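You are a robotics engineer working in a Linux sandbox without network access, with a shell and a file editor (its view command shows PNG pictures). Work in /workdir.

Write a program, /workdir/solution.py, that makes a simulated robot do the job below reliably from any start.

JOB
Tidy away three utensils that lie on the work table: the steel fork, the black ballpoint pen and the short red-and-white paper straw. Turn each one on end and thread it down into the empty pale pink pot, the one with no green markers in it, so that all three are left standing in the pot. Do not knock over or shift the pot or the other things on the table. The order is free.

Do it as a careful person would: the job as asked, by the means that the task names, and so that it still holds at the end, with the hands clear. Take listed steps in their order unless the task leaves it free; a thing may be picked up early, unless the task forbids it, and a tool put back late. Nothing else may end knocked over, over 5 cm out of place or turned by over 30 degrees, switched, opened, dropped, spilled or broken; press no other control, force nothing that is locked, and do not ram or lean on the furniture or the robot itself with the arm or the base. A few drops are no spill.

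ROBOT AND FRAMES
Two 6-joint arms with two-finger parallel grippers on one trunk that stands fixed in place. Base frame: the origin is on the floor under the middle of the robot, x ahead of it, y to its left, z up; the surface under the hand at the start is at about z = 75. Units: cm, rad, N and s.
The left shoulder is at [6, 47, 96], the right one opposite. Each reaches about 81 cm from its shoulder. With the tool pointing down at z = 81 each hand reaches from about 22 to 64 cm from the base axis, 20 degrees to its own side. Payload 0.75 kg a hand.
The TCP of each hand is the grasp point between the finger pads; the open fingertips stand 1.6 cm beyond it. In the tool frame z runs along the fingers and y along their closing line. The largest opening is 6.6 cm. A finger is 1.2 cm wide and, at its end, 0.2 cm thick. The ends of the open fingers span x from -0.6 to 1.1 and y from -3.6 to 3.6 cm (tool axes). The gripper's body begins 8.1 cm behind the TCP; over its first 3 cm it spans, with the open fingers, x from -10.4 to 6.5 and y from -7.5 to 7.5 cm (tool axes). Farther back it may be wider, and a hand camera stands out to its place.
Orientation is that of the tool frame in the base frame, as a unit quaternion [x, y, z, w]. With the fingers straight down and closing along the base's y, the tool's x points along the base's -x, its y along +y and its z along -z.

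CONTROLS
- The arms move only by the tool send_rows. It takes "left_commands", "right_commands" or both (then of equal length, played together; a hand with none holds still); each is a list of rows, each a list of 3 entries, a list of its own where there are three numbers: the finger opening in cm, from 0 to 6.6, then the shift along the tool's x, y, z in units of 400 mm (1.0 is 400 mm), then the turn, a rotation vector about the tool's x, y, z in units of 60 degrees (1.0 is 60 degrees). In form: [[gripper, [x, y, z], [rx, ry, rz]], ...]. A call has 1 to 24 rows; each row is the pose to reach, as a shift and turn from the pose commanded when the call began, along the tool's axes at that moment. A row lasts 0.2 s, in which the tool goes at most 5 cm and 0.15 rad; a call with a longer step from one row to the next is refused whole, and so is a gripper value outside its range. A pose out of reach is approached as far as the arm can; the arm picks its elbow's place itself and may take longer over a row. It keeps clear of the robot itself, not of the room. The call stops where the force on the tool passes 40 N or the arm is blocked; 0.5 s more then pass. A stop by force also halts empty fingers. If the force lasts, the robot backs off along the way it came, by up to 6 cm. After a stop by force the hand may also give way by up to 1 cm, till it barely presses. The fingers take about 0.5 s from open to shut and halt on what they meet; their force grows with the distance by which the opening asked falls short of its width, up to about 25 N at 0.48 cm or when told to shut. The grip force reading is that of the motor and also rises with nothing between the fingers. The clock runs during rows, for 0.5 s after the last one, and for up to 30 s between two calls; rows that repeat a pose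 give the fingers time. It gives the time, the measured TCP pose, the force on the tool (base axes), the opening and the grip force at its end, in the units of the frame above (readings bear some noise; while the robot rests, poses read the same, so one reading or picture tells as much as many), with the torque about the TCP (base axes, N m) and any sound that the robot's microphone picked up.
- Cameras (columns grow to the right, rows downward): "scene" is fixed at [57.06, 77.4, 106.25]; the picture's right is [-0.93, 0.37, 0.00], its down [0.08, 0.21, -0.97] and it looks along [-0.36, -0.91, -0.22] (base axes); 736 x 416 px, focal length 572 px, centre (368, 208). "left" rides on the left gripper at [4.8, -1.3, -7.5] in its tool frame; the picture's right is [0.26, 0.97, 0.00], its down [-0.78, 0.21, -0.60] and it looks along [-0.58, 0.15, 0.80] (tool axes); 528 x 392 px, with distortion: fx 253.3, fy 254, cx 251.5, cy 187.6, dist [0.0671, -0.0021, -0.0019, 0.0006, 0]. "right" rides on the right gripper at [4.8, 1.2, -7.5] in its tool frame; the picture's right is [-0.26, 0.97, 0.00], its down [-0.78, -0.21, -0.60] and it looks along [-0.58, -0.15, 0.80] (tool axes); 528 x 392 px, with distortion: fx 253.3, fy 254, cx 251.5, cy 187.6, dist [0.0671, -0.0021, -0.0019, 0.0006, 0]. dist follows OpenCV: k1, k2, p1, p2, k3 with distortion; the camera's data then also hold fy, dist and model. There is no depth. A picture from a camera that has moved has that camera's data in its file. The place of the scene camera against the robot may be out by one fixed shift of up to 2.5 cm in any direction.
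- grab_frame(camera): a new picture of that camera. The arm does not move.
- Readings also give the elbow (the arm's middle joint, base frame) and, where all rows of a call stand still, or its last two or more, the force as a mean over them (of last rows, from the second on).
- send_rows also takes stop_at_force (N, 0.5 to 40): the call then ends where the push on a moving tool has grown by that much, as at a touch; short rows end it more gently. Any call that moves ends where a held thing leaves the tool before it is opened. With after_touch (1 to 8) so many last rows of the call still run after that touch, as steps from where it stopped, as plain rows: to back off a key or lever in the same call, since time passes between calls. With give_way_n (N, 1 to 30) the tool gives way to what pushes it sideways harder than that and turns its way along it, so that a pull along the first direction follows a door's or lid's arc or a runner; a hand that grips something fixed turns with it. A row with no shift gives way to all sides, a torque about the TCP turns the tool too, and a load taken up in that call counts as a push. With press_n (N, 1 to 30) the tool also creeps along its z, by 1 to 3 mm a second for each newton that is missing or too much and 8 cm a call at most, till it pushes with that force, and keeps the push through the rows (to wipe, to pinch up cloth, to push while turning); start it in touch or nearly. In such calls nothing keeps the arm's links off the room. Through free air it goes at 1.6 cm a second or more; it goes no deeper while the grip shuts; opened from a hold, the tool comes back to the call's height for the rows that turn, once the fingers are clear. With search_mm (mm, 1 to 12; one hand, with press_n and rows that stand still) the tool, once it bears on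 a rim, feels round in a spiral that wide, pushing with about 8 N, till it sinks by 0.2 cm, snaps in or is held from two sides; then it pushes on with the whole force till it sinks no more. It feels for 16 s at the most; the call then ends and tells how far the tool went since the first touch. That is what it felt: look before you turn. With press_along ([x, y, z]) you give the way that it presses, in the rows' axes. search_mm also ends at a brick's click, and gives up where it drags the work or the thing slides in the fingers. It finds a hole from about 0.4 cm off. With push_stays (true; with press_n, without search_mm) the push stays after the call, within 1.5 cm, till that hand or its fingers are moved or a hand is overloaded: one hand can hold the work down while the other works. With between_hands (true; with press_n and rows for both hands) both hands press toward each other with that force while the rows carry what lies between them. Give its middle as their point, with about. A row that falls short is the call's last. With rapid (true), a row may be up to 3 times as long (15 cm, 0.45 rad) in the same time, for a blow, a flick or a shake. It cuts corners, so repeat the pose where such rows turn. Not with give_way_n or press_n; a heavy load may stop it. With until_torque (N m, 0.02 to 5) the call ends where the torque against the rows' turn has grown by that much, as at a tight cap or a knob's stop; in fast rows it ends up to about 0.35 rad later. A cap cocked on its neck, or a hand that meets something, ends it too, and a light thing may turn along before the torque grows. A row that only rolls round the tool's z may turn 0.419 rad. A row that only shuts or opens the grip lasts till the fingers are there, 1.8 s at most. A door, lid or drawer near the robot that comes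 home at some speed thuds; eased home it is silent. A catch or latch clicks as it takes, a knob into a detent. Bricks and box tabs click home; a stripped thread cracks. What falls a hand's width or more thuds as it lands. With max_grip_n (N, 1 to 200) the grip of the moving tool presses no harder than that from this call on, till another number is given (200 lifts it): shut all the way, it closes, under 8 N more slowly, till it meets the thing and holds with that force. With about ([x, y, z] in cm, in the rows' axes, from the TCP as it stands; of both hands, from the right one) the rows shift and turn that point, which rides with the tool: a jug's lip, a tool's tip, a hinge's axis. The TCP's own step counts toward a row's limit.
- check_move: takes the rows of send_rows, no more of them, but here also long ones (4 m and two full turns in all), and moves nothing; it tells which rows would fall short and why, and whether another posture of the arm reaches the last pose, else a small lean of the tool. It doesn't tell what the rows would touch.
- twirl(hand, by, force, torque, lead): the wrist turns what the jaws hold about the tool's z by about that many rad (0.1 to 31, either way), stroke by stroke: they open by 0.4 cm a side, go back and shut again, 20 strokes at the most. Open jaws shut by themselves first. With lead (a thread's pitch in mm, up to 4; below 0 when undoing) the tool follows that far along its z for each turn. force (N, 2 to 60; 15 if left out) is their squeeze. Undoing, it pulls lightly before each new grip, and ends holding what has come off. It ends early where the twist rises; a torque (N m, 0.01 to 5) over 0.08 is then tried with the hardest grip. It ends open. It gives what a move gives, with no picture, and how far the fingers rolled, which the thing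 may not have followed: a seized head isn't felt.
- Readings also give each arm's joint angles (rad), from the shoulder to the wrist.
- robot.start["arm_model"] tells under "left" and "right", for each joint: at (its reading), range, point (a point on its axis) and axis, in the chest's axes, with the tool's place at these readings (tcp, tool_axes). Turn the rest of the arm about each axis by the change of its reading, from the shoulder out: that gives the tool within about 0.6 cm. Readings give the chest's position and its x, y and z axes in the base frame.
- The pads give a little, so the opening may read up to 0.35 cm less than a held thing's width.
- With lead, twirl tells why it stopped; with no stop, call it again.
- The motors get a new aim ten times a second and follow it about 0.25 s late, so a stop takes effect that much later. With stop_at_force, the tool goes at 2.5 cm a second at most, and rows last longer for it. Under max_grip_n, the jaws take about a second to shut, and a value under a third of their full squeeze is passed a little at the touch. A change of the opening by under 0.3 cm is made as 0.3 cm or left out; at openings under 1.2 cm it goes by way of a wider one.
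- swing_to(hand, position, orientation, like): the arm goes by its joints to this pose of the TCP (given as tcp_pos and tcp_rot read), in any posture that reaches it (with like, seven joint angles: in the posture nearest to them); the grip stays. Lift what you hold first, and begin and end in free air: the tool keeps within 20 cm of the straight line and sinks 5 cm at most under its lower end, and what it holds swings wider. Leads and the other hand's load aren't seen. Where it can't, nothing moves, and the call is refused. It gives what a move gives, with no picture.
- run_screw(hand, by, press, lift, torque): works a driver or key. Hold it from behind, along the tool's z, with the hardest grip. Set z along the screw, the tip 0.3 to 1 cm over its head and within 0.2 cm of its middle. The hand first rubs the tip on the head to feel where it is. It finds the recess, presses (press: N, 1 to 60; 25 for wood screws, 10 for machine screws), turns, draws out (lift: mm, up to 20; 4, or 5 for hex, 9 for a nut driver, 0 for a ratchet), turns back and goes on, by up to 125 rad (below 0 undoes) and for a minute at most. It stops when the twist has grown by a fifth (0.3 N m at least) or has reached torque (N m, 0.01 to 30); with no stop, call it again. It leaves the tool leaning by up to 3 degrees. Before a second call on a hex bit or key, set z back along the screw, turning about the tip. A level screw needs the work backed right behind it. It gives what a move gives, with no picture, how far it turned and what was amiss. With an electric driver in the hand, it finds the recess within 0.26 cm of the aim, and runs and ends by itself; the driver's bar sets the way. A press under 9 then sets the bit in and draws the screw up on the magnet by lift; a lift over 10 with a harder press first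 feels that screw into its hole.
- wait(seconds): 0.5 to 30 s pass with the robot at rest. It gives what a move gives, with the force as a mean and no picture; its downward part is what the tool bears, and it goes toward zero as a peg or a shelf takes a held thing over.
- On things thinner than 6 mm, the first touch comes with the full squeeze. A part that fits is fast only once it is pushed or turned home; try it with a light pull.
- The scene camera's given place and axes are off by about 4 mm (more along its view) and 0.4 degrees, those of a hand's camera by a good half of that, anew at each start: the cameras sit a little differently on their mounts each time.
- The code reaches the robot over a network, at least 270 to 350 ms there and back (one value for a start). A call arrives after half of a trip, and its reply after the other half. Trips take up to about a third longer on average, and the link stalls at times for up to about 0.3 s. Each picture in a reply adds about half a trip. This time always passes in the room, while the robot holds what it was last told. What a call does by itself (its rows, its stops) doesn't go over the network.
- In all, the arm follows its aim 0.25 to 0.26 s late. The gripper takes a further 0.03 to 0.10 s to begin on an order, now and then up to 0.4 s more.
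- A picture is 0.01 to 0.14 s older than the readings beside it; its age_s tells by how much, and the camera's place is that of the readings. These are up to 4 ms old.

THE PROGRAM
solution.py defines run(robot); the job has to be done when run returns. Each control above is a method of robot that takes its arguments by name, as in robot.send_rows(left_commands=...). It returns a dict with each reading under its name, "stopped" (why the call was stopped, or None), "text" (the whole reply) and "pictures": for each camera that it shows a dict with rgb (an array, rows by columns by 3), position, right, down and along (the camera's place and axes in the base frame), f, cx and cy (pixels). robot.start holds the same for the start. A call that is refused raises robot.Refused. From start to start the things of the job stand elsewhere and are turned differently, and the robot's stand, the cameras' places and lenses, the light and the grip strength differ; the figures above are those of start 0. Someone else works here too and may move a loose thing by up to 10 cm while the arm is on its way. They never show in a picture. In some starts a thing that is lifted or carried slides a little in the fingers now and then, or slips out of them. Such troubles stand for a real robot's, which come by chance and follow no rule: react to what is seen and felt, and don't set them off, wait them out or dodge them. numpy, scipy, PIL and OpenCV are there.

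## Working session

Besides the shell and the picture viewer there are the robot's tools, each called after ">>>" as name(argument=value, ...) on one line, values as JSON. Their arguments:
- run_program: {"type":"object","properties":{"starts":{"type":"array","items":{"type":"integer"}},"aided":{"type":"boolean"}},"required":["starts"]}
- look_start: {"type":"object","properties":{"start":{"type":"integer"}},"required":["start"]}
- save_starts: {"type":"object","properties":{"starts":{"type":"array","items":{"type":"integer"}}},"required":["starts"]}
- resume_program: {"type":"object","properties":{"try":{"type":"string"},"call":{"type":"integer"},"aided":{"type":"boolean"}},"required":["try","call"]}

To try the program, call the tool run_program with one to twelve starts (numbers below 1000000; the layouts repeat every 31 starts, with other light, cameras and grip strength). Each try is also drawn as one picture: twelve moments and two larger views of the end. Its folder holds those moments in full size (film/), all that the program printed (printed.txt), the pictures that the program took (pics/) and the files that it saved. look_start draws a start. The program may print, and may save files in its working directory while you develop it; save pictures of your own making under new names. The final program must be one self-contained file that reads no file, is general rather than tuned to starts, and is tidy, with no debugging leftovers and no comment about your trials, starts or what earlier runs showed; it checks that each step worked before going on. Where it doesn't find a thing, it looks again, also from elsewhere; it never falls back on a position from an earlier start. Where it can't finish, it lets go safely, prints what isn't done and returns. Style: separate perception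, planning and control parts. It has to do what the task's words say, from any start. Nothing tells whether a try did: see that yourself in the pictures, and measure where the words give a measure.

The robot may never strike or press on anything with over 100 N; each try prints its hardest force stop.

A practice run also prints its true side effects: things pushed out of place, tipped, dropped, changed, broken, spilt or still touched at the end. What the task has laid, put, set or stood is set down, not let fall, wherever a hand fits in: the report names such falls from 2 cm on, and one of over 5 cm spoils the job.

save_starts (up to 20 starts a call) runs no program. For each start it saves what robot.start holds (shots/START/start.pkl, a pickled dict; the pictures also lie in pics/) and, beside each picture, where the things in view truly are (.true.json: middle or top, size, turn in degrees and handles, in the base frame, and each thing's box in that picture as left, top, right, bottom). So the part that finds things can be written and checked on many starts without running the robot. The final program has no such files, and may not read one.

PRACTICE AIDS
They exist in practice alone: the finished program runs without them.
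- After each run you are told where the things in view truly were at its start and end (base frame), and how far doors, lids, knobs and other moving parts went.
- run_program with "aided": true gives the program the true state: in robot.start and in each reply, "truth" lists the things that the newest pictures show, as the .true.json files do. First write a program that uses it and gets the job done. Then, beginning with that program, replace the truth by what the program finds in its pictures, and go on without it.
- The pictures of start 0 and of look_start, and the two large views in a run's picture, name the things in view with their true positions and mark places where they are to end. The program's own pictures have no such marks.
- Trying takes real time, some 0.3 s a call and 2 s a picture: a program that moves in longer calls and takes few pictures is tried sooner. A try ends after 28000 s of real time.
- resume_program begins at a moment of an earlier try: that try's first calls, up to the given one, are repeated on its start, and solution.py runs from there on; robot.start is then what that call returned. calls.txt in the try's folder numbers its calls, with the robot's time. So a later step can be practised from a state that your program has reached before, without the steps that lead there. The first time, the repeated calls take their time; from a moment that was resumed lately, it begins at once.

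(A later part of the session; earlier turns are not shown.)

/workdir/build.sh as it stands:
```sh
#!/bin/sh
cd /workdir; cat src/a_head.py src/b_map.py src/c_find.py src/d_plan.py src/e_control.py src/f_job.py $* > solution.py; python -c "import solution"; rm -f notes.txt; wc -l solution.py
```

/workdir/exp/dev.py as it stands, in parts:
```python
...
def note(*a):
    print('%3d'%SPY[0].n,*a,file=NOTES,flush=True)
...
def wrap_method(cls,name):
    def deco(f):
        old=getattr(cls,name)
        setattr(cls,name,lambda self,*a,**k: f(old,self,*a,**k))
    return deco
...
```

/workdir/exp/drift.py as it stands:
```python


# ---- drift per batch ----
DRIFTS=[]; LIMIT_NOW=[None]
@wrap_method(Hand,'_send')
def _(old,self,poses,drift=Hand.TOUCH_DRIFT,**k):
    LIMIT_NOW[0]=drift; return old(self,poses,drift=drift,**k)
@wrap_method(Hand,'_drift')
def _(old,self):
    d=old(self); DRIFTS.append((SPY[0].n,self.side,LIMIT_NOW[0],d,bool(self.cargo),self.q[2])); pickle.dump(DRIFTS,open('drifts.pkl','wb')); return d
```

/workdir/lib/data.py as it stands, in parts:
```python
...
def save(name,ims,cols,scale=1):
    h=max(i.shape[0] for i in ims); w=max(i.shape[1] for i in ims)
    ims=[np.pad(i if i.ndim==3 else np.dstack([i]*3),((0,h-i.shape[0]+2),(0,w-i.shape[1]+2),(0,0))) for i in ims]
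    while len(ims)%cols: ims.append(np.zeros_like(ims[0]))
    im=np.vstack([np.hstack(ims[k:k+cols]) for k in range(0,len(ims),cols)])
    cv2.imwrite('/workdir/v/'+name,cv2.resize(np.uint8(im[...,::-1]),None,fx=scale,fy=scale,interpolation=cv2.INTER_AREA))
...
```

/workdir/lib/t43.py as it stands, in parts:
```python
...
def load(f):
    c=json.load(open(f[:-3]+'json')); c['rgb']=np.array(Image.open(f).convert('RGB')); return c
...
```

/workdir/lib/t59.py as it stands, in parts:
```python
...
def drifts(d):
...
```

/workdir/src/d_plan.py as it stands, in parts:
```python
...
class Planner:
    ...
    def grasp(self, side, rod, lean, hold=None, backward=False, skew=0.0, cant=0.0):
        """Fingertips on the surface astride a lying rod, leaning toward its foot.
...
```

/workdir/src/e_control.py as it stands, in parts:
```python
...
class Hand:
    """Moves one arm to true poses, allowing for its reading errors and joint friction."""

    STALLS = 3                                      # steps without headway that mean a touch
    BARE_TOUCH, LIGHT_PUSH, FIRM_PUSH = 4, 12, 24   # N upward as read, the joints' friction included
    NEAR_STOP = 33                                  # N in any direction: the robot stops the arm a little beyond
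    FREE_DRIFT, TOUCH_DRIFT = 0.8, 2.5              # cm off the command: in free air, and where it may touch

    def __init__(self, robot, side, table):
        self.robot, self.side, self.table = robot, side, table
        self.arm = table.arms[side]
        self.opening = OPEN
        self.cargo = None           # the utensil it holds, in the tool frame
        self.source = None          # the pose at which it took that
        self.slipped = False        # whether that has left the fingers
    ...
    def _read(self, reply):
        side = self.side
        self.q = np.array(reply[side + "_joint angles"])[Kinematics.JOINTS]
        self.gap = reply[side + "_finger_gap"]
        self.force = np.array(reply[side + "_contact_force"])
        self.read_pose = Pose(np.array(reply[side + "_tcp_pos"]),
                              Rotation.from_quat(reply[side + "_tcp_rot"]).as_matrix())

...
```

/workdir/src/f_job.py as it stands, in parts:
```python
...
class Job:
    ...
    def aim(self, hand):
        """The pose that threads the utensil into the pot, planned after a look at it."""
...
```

>>> run_program(starts=[628,632,633,634,635,636,637,638])

```text
start 628: the program ran to its end; ended at 303 s after 136 calls; force stops 0; side effects: none; picture: runs/077_start628/film.png
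truly, at the start (base frame, cm): fork middle [45.1, -13.5, 75.8], turned 0.0 degrees; pot top [24.3, 2.6, 75.7], turned 100.0 degrees; ballpoint pen middle [37.0, 16.1, 75.4], turned 41.0 degrees; paper straw middle [58.7, 4.9, 75.6], turned 48.0 degrees; pen pot middle [24.3, 2.6, 79.4], turned 100.0 degrees; used glove middle [54.1, 19.8, 76.4]; scent menu middle [57.0, 19.7, 75.1], turned -88.0 degrees; metal sheet middle [58.3, 12.4, 75.0], turned -89.0 degrees; record card middle [54.8, -8.6, 75.1], turned -88.0 degrees; instruction card middle [58.5, 6.3, 75.2], turned -90.0 degrees; scent menu middle [59.0, 7.0, 75.1], turned -91.0 degrees
truly, at the end (base frame, cm): fork middle [23.1, 4.9, 83.0], turned -74.0 degrees; pot top [24.3, 2.6, 75.7], turned 100.0 degrees; ballpoint pen middle [25.4, 4.1, 82.4], turned 20.0 degrees; paper straw middle [26.0, 2.5, 80.6], turned -178.0 degrees
truly, parts that move: dial turns from 0 (shut) to 355 (open) degrees: 0 at the start, 0 to 0 on the way, 0 at the end; kitchen scale tare button slides from 0 (shut) to 2 (open) mm: -0 at the start, -0 to -0 on the way, -0 at the end; spray button slides from 0 (shut) to 4 (open) mm: -0 at the start, -0 to -0 on the way, -0 at the end
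All three stand in the pot.

start 632: the program ran to its end; ended at 281 s after 134 calls; force stops 0; side effects: none; picture: runs/077_start632/film.png
truly, at the start (base frame, cm): fork middle [45.1, -13.5, 75.8], turned 0.0 degrees; pot top [32.2, 5.8, 75.7], turned -48.0 degrees; ballpoint pen middle [36.1, 24.3, 75.4], turned 72.0 degrees; paper straw middle [59.5, 6.4, 75.6], turned -35.0 degrees; pen pot middle [32.2, 5.8, 79.4], turned -48.0 degrees; used glove middle [54.1, 19.8, 76.4]; scent menu middle [57.0, 19.7, 75.1], turned -88.0 degrees; metal sheet middle [58.3, 12.4, 75.0], turned -89.0 degrees; record card middle [54.8, -8.6, 75.1], turned -88.0 degrees; instruction card middle [58.5, 6.3, 75.2], turned -90.0 degrees; scent menu middle [59.0, 7.0, 75.1], turned -91.0 degrees; ink pad middle [51.0, 47.5, 75.8], turned -90.0 degrees; jigger middle [67.3, -10.3, 79.3], turned -90.0 degrees; mixing glass middle [74.1, 19.6, 83.2], turned -90.0 degrees; rubber stamp middle [44.5, 58.5, 78.9], turned -90.0 degrees; scent strip middle [68.2, 4.1, 75.2], turned 95.0 degrees
truly, at the end (base frame, cm): fork middle [34.2, 7.6, 83.0], turned -151.0 degrees; pot top [32.2, 5.8, 75.7], turned -48.0 degrees; ballpoint pen middle [34.0, 5.7, 82.3], turned 21.0 degrees; paper straw middle [33.7, 6.3, 80.6], turned -150.0 degrees; rubber stamp middle [44.5, 58.5, 78.9], turned -90.0 degrees; dial middle [47.0, 67.5, 79.8], turned to 0.0 degrees (shut 0.0, open 355.0); ink pad middle [51.0, 47.5, 75.8], turned -90.0 degrees; kitchen timer middle [47.0, 67.5, 76.7], turned -90.0 degrees; gift card middle [56.0, 59.5, 75.0], turned -86.0 degrees
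truly, parts that move: dial turns from 0 (shut) to 355 (open) degrees: 0 at the start, 0 to 0 on the way, 0 at the end; spray button slides from 0 (shut) to 4 (open) mm: -0 at the start, -0 to -0 on the way, -0 at the end
All three stand in the pot.

start 633: the program ran to its end; ended at 290 s after 133 calls; force stops 0; side effects: none; picture: runs/077_start633/film.png
truly, at the start (base frame, cm): fork middle [45.1, -3.5, 75.8], turned 0.0 degrees; pot top [27.7, 6.7, 75.7], turned 100.0 degrees; ballpoint pen middle [39.0, 36.0, 75.4], turned -69.0 degrees; paper straw middle [56.3, 15.0, 75.6], turned -176.0 degrees; pen pot middle [27.7, 6.7, 79.4], turned 100.0 degrees; record card middle [54.8, 1.4, 75.1], turned -88.0 degrees; used glove middle [54.1, 29.8, 76.4]; scent menu middle [57.0, 29.7, 75.1], turned -88.0 degrees; jigger middle [67.3, -0.3, 79.3], turned -90.0 degrees; instruction card middle [58.5, 16.3, 75.2], turned -90.0 degrees; scent menu middle [59.0, 17.0, 75.1], turned -91.0 degrees; metal sheet middle [58.3, 22.4, 75.0], turned -89.0 degrees; spray button middle [67.5, -24.4, 85.4], slid to -0.0 (shut 0.0, open 0.4); spray head middle [67.5, -24.4, 80.1], turned -50.0 degrees; wipe sachet middle [70.9, -8.3, 75.1], turned 172.0 degrees; ink pad middle [51.0, 57.5, 75.8], turned -90.0 degrees
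truly, at the end (base frame, cm): fork middle [28.5, 9.1, 83.1], turned -125.0 degrees; pot top [27.7, 6.7, 75.7], turned 100.0 degrees; ballpoint pen middle [29.3, 7.7, 82.3], turned 5.0 degrees; paper straw middle [29.3, 6.6, 80.6], turned 6.0 degrees; metal sheet middle [57.9, -58.8, 75.1], turned -93.0 degrees
truly, parts that move: spray button slides from 0 (shut) to 4 (open) mm: -0 at the start, -0 to -0 on the way, -0 at the end; dial turns from 0 (shut) to 355 (open) degrees: 0 at the start, 0 to 0 on the way, 0 at the end
All three stand in the pot.

start 634: the program ran to its end; ended at 286 s after 135 calls; force stops 0; side effects: none; picture: runs/077_start634/film.png
truly, at the start (base frame, cm): fork middle [50.1, -3.5, 75.8], turned 0.0 degrees; pot top [27.3, 12.4, 75.7], turned -4.0 degrees; ballpoint pen middle [39.2, 30.3, 75.4], turned 55.0 degrees; paper straw middle [64.6, 17.4, 75.6], turned 125.0 degrees; pen pot middle [27.3, 12.4, 79.4], turned -4.0 degrees; used glove middle [59.1, 29.8, 76.4]; record card middle [59.8, 1.4, 75.1], turned -88.0 degrees; scent menu middle [62.0, 29.7, 75.1], turned -88.0 degrees; ink pad middle [56.0, 57.5, 75.8], turned -90.0 degrees; metal sheet middle [63.3, 22.4, 75.0], turned -89.0 degrees; instruction card middle [63.5, 16.3, 75.2], turned -90.0 degrees; scent menu middle [64.0, 17.0, 75.1], turned -91.0 degrees; rubber stamp middle [49.5, 68.5, 78.9], turned -90.0 degrees; jigger middle [72.3, -0.2, 79.3], turned -90.0 degrees
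truly, at the end (base frame, cm): fork middle [28.2, 14.8, 82.9], turned -120.0 degrees; pot top [27.3, 12.4, 75.7], turned -4.0 degrees; ballpoint pen middle [28.8, 13.4, 82.3], turned -121.0 degrees; paper straw middle [29.1, 11.9, 80.7], turned -12.0 degrees; rubber stamp middle [49.5, 68.5, 78.9], turned -90.0 degrees; ink pad middle [56.0, 57.5, 75.8], turned -90.0 degrees
truly, parts that move: dial turns from 0 (shut) to 355 (open) degrees: 0 at the start, 0 to 0 on the way, 0 at the end; spray button slides from 0 (shut) to 4 (open) mm: -0 at the start, -0 to -0 on the way, -0 at the end
All three stand in the pot.

start 635: the program ran to its end; ended at 255 s after 126 calls; force stops 0; side effects: none; picture: runs/077_start635/film.png
truly, at the start (base frame, cm): fork middle [45.1, -3.5, 75.8], turned 0.0 degrees; pot top [34.4, 18.9, 75.7], turned 14.0 degrees; ballpoint pen middle [35.3, 33.9, 75.4], turned -128.0 degrees; paper straw middle [58.9, 17.6, 75.6], turned -137.0 degrees; pen pot middle [34.4, 18.9, 79.4], turned 14.0 degrees; record card middle [54.8, 1.4, 75.1], turned -88.0 degrees; instruction card middle [58.5, 16.3, 75.2], turned -90.0 degrees; used glove middle [54.1, 29.8, 76.4]; scent menu middle [59.0, 17.0, 75.1], turned -91.0 degrees; jigger middle [67.3, -0.2, 79.3], turned -90.0 degrees; metal sheet middle [58.3, 22.4, 75.0], turned -89.0 degrees; ink pad middle [51.0, 57.5, 75.8], turned -90.0 degrees; scent menu middle [57.0, 29.7, 75.1], turned -88.0 degrees; scent strip middle [68.2, 14.1, 75.2], turned 95.0 degrees; rubber stamp middle [44.5, 68.5, 78.9], turned -90.0 degrees; spray button middle [67.5, -24.4, 85.4], slid to -0.0 (shut 0.0, open 0.4)
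truly, at the end (base frame, cm): fork middle [36.9, 19.3, 82.9], turned -174.0 degrees; pot top [34.4, 18.9, 75.7], turned 14.0 degrees; ballpoint pen middle [36.1, 18.0, 82.4], turned -175.0 degrees; paper straw middle [36.1, 19.9, 80.7], turned 60.0 degrees; pen pot middle [34.4, 18.9, 79.4], turned 14.0 degrees; metal sheet middle [57.9, -58.8, 75.1], turned -93.0 degrees; used glove middle [54.2, 29.8, 76.4]
truly, parts that move: spray button slides from 0 (shut) to 4 (open) mm: -0 at the start, -0 to -0 on the way, -0 at the end; dial turns from 0 (shut) to 355 (open) degrees: 0 at the start, 0 to 0 on the way, 0 at the end
All three stand in the pot.

start 636: the program ran to its end; ended at 459 s after 208 calls; force stops 0; side effects: none; picture: runs/077_start636/film.png
truly, at the start (base frame, cm): fork middle [50.1, -8.5, 75.8], turned 0.0 degrees; pot top [42.5, 2.7, 75.7], turned -27.0 degrees; ballpoint pen middle [34.3, 32.1, 75.4], turned -65.0 degrees; paper straw middle [65.0, 11.4, 75.6], turned -22.0 degrees; pen pot middle [42.5, 2.7, 79.4], turned -27.0 degrees; used glove middle [59.1, 24.8, 76.4]; ink pad middle [56.0, 52.5, 75.8], turned -90.0 degrees; scent menu middle [62.0, 24.7, 75.1], turned -88.0 degrees; metal sheet middle [63.3, 17.4, 75.0], turned -89.0 degrees; record card middle [59.8, -3.6, 75.1], turned -88.0 degrees; rubber stamp middle [49.5, 63.5, 78.9], turned -90.0 degrees; scent menu middle [64.0, 12.0, 75.1], turned -91.0 degrees; instruction card middle [63.5, 11.3, 75.2], turned -90.0 degrees; mixing glass middle [79.1, 24.6, 83.2], turned -90.0 degrees; gift card middle [61.0, 64.5, 75.0], turned -86.0 degrees; putty lump middle [78.4, 44.5, 75.8], turned -34.0 degrees
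truly, at the end (base frame, cm): fork middle [44.9, 1.8, 82.9], turned 160.0 degrees; pot top [42.5, 2.7, 75.7], turned -28.0 degrees; ballpoint pen middle [44.7, 3.6, 82.9], turned -164.0 degrees; paper straw middle [44.3, 2.6, 80.7], turned -171.0 degrees; ink pad middle [56.0, 52.5, 75.8], turned -90.0 degrees
truly, parts that move: dial turns from 0 (shut) to 355 (open) degrees: 0 at the start, 0 to 0 on the way, 0 at the end; spray button slides from 0 (shut) to 4 (open) mm: -0 at the start, -0 to -0 on the way, -0 at the end
fork: it was not found where a hand can take it
All three stand in the pot.

start 637: the program ran to its end; ended at 344 s after 163 calls; force stops 0; side effects: none; picture: runs/077_start637/film.png
truly, at the start (base frame, cm): fork middle [25.9, -37.9, 75.8], turned -45.0 degrees; pot top [35.5, -20.9, 75.7], turned -166.0 degrees; ballpoint pen middle [33.9, -3.5, 75.4], turned -107.0 degrees; paper straw middle [44.4, -33.8, 75.6], turned -32.0 degrees; record card middle [36.2, -41.3, 75.1], turned -133.0 degrees; pen pot middle [35.5, -20.9, 79.4], turned -166.0 degrees; jigger middle [43.9, -51.3, 79.3], turned -135.0 degrees; instruction card middle [49.3, -33.3, 75.2], turned -135.0 degrees; scent menu middle [50.2, -33.3, 75.1], turned -136.0 degrees; metal sheet middle [53.5, -29.0, 75.0], turned -134.0 degrees; scent strip middle [54.7, -41.8, 75.2], turned 50.0 degrees; spray head middle [26.9, -68.5, 80.1], turned -95.0 degrees; wipe sachet middle [40.7, -59.5, 75.1], turned 127.0 degrees; crumpled tissue middle [48.6, -56.1, 76.3]; spray bottle middle [26.9, -68.5, 79.0], turned -95.0 degrees; scent strip middle [57.2, -45.6, 75.0], turned 53.0 degrees
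truly, at the end (base frame, cm): fork middle [38.0, -20.1, 83.0], turned -174.0 degrees; pot top [35.5, -20.9, 75.7], turned -166.0 degrees; ballpoint pen middle [36.9, -22.2, 82.4], turned -8.0 degrees; paper straw middle [35.6, -22.9, 80.4], turned -3.0 degrees; spray button middle [26.9, -68.5, 85.4], slid to -0.0 (shut 0.0, open 0.4); spray head middle [26.9, -68.5, 80.1], turned -95.0 degrees; jigger middle [43.9, -51.3, 79.3], turned -135.0 degrees; record card middle [36.0, -41.5, 75.0], turned -133.0 degrees; spray bottle middle [26.9, -68.5, 79.0], turned -95.0 degrees; wipe sachet middle [40.7, -59.5, 75.1], turned 127.0 degrees; crumpled tissue middle [48.6, -56.1, 76.3]; scent strip middle [47.4, -66.2, 77.0], turned 158.0 degrees; scent strip middle [46.8, -69.3, 78.1], turned -166.0 degrees; pen pot middle [35.5, -20.9, 79.4], turned -166.0 degrees; dish with the vanilla bean strip middle [50.0, -66.0, 76.5], turned -135.0 degrees; scent strip middle [54.8, -41.6, 75.2], turned 50.0 degrees
truly, parts that move: spray button slides from 0 (shut) to 4 (open) mm: -0 at the start, -0 to -0 on the way, -0 at the end
All three stand in the pot.

start 638: the program ran to its end; ended at 269 s after 128 calls; force stops 0; side effects: none; picture: runs/077_start638/film.png
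truly, at the start (base frame, cm): fork middle [45.1, -13.5, 75.8], turned 0.0 degrees; pot top [30.6, 11.5, 75.7], turned 89.0 degrees; ballpoint pen middle [37.6, 16.5, 75.4], turned -89.0 degrees; paper straw middle [59.2, 4.2, 75.6], turned -45.0 degrees; pen pot middle [30.6, 11.5, 79.4], turned 89.0 degrees; used glove middle [54.1, 19.8, 76.4]; scent menu middle [57.0, 19.7, 75.1], turned -88.0 degrees; metal sheet middle [58.3, 12.4, 75.0], turned -89.0 degrees; record card middle [54.8, -8.6, 75.1], turned -88.0 degrees; instruction card middle [58.5, 6.3, 75.2], turned -90.0 degrees; scent menu middle [59.0, 7.0, 75.1], turned -91.0 degrees; ink pad middle [51.0, 47.5, 75.8], turned -90.0 degrees
truly, at the end (base frame, cm): fork middle [30.2, 14.0, 82.9], turned -80.0 degrees; pot top [30.6, 11.5, 75.7], turned 89.0 degrees; ballpoint pen middle [32.1, 12.9, 83.0], turned -117.0 degrees; paper straw middle [32.4, 11.2, 80.7], turned -175.0 degrees; ink pad middle [51.0, 47.5, 75.8], turned -90.0 degrees
truly, parts that move: dial turns from 0 (shut) to 355 (open) degrees: 0 at the start, 0 to 0 on the way, 0 at the end; spray button slides from 0 (shut) to 4 (open) mm: -0 at the start, -0 to -0 on the way, -0 at the end
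All three stand in the pot.
```

```bash
cd /workdir && cp keep/solution_v9.py solution.py; python - <<'EOF'
import pickle,glob,numpy as np
np.set_printoptions(suppress=True,precision=2)
for d in sorted(glob.glob('runs/077_*')):
    D=pickle.load(open(d+'/drifts.pkl','rb'))
    free=np.array([x[3] for x in D if x[2]<1]); touch=np.array([x[3] for x in D if x[2]>1])
    print(d[-3:],'free',np.percentile(free,[50,90,100]),'touch',np.percentile(touch,[50,90,100]))
EOF
grep -E "lying (fork|up|edge)|standing fork|grasp" runs/077_start636/notes.txt | cut -c1-110 | tail -12
```

```text
628 free [0.09 0.14 0.21] touch [0.07 0.17 0.46]
632 free [0.11 0.24 0.28] touch [0.12 0.23 0.56]
633 free [0.11 0.27 0.34] touch [0.15 0.22 0.46]
634 free [0.11 0.29 0.51] touch [0.1 0.2 0.4]
635 free [0.16 0.35 0.62] touch [0.14 0.26 0.38]
636 free [0.13 0.25 0.49] touch [0.16 0.31 0.51]
637 free [0.1  0.22 0.35] touch [0.11 0.26 0.42]
638 free [0.13 0.23 0.32] touch [0.12 0.21 0.47]
138   standing fork 0.26 [40.58  3.95 84.27] None
141   standing fork 0.26 [43.46 -0.62 84.  ] None
175   lying fork [0.4  0.37 0.37] [52.34 23.91] None
175   lying up [0.42 0.37 0.36] [52.46 24.66] None
175   lying edge [0.82 0.65 0.42] [ 34.55 -13.23] None
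175   lying edge [0.73 0.66 0.44] [ 34.49 -13.39] None
180   lying fork [0.39] [51.46  0.48] None
180   lying up [] None None
180   lying edge [0.75 0.56 0.39] [ 34.46 -13.26] None
180   lying edge [0.67 0.59 0.48] [ 34.37 -13.36] None
180 grasp fork (1, 0) left lean 35 cant 0 skew 0 cost 2.9
207   standing fork 0.90 [45.51  1.26 83.54] None
```

```bash
cd /workdir && awk '$1>=100 && $1<=141' runs/077_start636/notes.txt | grep -vE "standing (straw|pen)|  pot " | cut -c1-140; python - <<'EOF'
import pickle,numpy as np
from PIL import Image, ImageDraw
L=pickle.load(open('runs/077_start636/log.pkl','rb'))
E=[e for e in L if 100<=e['n']<=134][:8]
out=Image.new('RGB',(300*4,223*2))
for i,e in enumerate(E):
    im=Image.fromarray(np.uint8(e['pic']['rgb'])).resize((300,223)); ImageDraw.Draw(im).text((3,3),'%d %s %s'%(e['n'],e['cam'],e.get('tag','')),fill=(255,255,0)); out.paste(im,(300*(i%4),223*(i//4)))
out.save('/tmp/m.png')
EOF
```

```text
101   lying fork [0.93 0.44 0.41] [50.42 -8.81] None
101 grasp fork  right lean 20 cant 0 skew -0 cost 14.3
105   presence 0.87
116   touch [-0.12 -0.   -0.3  -0.08  0.02 -0.02 -0.04  0.01 -0.01] ease [0. 0. 0.] F [4.1, 4.6, 2.3] miss [ 0.25  0.09 -0.43]
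117   closed 1.12
118 lay [ 36.4  -16.16  76.89]
126   touch [-0.11 -0.02  0.01 -0.01] back [0.03 0.03 0.02] F [-5.9, -8.7, 6.5] miss [0.05 0.09 0.4 ]
132   lying fork [] None None
138   standing fork 0.26 [40.58  3.95 84.27] None
141   standing fork 0.26 [43.46 -0.62 84.  ] None
```

View /tmp/m.png

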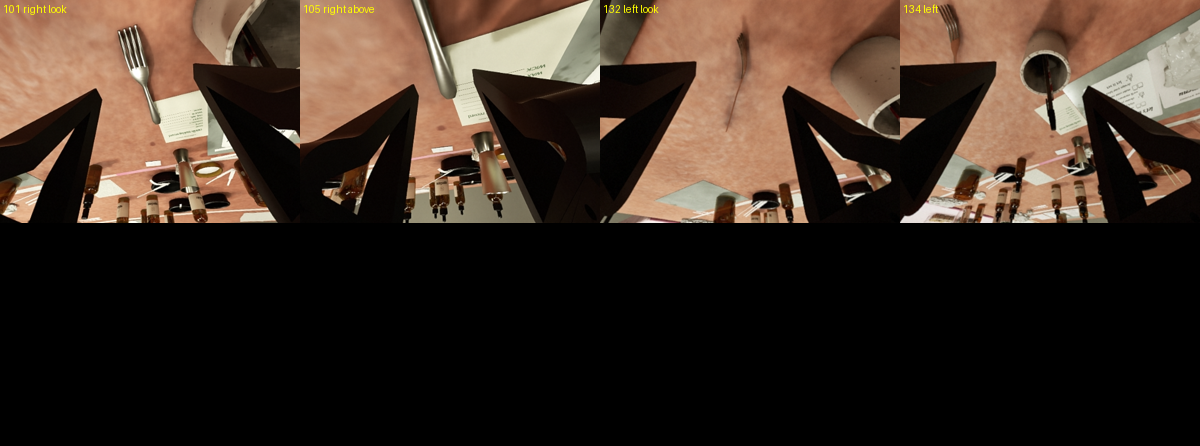

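```bash
cd /workdir && sed -i 's/FREE_DRIFT, TOUCH_DRIFT = 0.8, 2.5 /FREE_DRIFT, TOUCH_DRIFT = 1.0, 2.0 /' src/e_control.py && cat > exp/inject_drift.py <<'EOF'


# ---- put the robot's command out of step with the program's record ----
Job.SURVEY_SHIFTS=((-3,-5),(0,0),(5,7))
COUNT={'look':0,'take':0,'thread':0}
def shove(hand,shift):
    local=hand.aim.R.T@np.array(shift,float)/40
    r=hand.robot.send_rows(**{hand.side+'_commands':[[hand.opening,(local*k/2).tolist(),[0,0,0]] for k in (1,2)]}); hand._read(r); note('INJECTED',hand.side,shift)
@wrap_method(Job,'look_from')
def _(old,self,side,pose,search=0.9):
    COUNT['look']+=1
    if COUNT['look'] in (5,12): shove(self.hands[side],(2,2,2))
    return old(self,side,pose,search)
@wrap_method(Job,'take')
def _(old,self,grasp):
    COUNT['take']+=1
    if COUNT['take']==1: shove(self.hands[grasp.side],(1.5,-1.5,1))
    return old(self,grasp)
@wrap_method(Job,'thread')
def _(old,self,hand):
    COUNT['thread']+=1
    if COUNT['thread']==2: shove(hand,(0,1,1.5))
    return old(self,hand)
EOF
./build.sh exp/dev.py exp/drift.py exp/inject_drift.py
```

```text
2008 solution.py
```

>>> run_program(starts=[628,620])

```text
start 628: the program ran to its end; ended at 414 s after 200 calls; force stops 0; side effects: none; picture: runs/078_start628/film.png
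truly, at the start (base frame, cm): fork middle [45.1, -13.5, 75.8], turned 0.0 degrees; pot top [24.3, 2.6, 75.7], turned 100.0 degrees; ballpoint pen middle [37.0, 16.1, 75.4], turned 41.0 degrees; paper straw middle [58.7, 4.9, 75.6], turned 48.0 degrees; pen pot middle [24.3, 2.6, 79.4], turned 100.0 degrees; used glove middle [54.1, 19.8, 76.4]; scent menu middle [57.0, 19.7, 75.1], turned -88.0 degrees; metal sheet middle [58.3, 12.4, 75.0], turned -89.0 degrees; record card middle [54.8, -8.6, 75.1], turned -88.0 degrees; instruction card middle [58.5, 6.3, 75.2], turned -90.0 degrees; scent menu middle [59.0, 7.0, 75.1], turned -91.0 degrees
truly, at the end (base frame, cm): fork middle [23.7, 5.1, 82.9], turned -72.0 degrees; pot top [24.3, 2.6, 75.7], turned 100.0 degrees; ballpoint pen middle [26.6, 2.1, 82.7], turned 35.0 degrees; paper straw middle [23.8, 4.4, 80.4], turned -156.0 degrees
truly, parts that move: dial turns from 0 (shut) to 355 (open) degrees: 0 at the start, 0 to 0 on the way, 0 at the end; kitchen scale tare button slides from 0 (shut) to 2 (open) mm: -0 at the start, -0 to -0 on the way, -0 at the end; spray button slides from 0 (shut) to 4 (open) mm: -0 at the start, -0 to -0 on the way, -0 at the end
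looking: the left arm did not finish its move: off its command
looking: the right arm did not finish its move: off its command
straw: the right arm did not finish its move: off its command
pen: the left arm did not finish its move: off its command
All three stand in the pot.

start 620: the program ran to its end; ended at 364 s after 182 calls; force stops 0; side effects: none; picture: runs/078_start620/film.png
truly, at the start (base frame, cm): fork middle [45.1, -8.5, 75.8], turned 0.0 degrees; pot top [28.2, 10.5, 75.7], turned 129.0 degrees; ballpoint pen middle [26.6, 24.7, 75.4], turned 39.0 degrees; paper straw middle [54.4, 9.0, 75.6], turned 28.0 degrees; pen pot middle [28.2, 10.5, 79.4], turned 129.0 degrees; used glove middle [54.1, 24.8, 76.4]; scent menu middle [57.0, 24.7, 75.1], turned -88.0 degrees; metal sheet middle [58.3, 17.4, 75.0], turned -89.0 degrees; instruction card middle [58.5, 11.3, 75.2], turned -90.0 degrees; scent menu middle [59.0, 12.0, 75.1], turned -91.0 degrees; record card middle [54.8, -3.6, 75.1], turned -88.0 degrees; ink pad middle [51.0, 52.5, 75.8], turned -90.0 degrees; mixing glass middle [74.1, 24.6, 83.2], turned -90.0 degrees; scent strip middle [68.2, 9.1, 75.2], turned 95.0 degrees
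truly, at the end (base frame, cm): fork middle [29.9, 12.7, 83.1], turned -127.0 degrees; pot top [28.2, 10.5, 75.7], turned 129.0 degrees; ballpoint pen middle [30.3, 10.1, 82.7], turned 24.0 degrees; paper straw middle [29.6, 10.9, 80.6], turned -160.0 degrees; rubber stamp middle [44.5, 63.5, 78.9], turned -90.0 degrees; ink pad middle [51.0, 52.5, 75.8], turned -90.0 degrees; dial middle [47.0, 72.5, 79.8], turned to 0.0 degrees (shut 0.0, open 355.0); kitchen timer middle [47.0, 72.5, 76.7], turned -90.0 degrees; gift card middle [56.0, 64.5, 75.0], turned -86.0 degrees
truly, parts that move: dial turns from 0 (shut) to 355 (open) degrees: 0 at the start, 0 to 0 on the way, 0 at the end; spray button slides from 0 (shut) to 4 (open) mm: -0 at the start, -0 to -0 on the way, -0 at the end
looking: the left arm did not finish its move: off its command
looking: the right arm did not finish its move: off its command
straw: the left arm did not finish its move: off its command
pen: the left arm did not finish its move: off its command
All three stand in the pot.
```

```bash
cd /workdir && ./build.sh && mkdir -p keep/v10 && cp src/*.py keep/v10/ && cp solution.py keep/solution_v10.py && md5sum solution.py; grep -nE "truth|pickle|open\(|note\(" solution.py; awk 'length>120' solution.py | wc -l; python -m pyflakes solution.py 2>&1 | head -3
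```

```text
1877 solution.py
19c82d41a2b078b354dc44f6ead20f3d  solution.py
0
python3.13: No module named pyflakes
```

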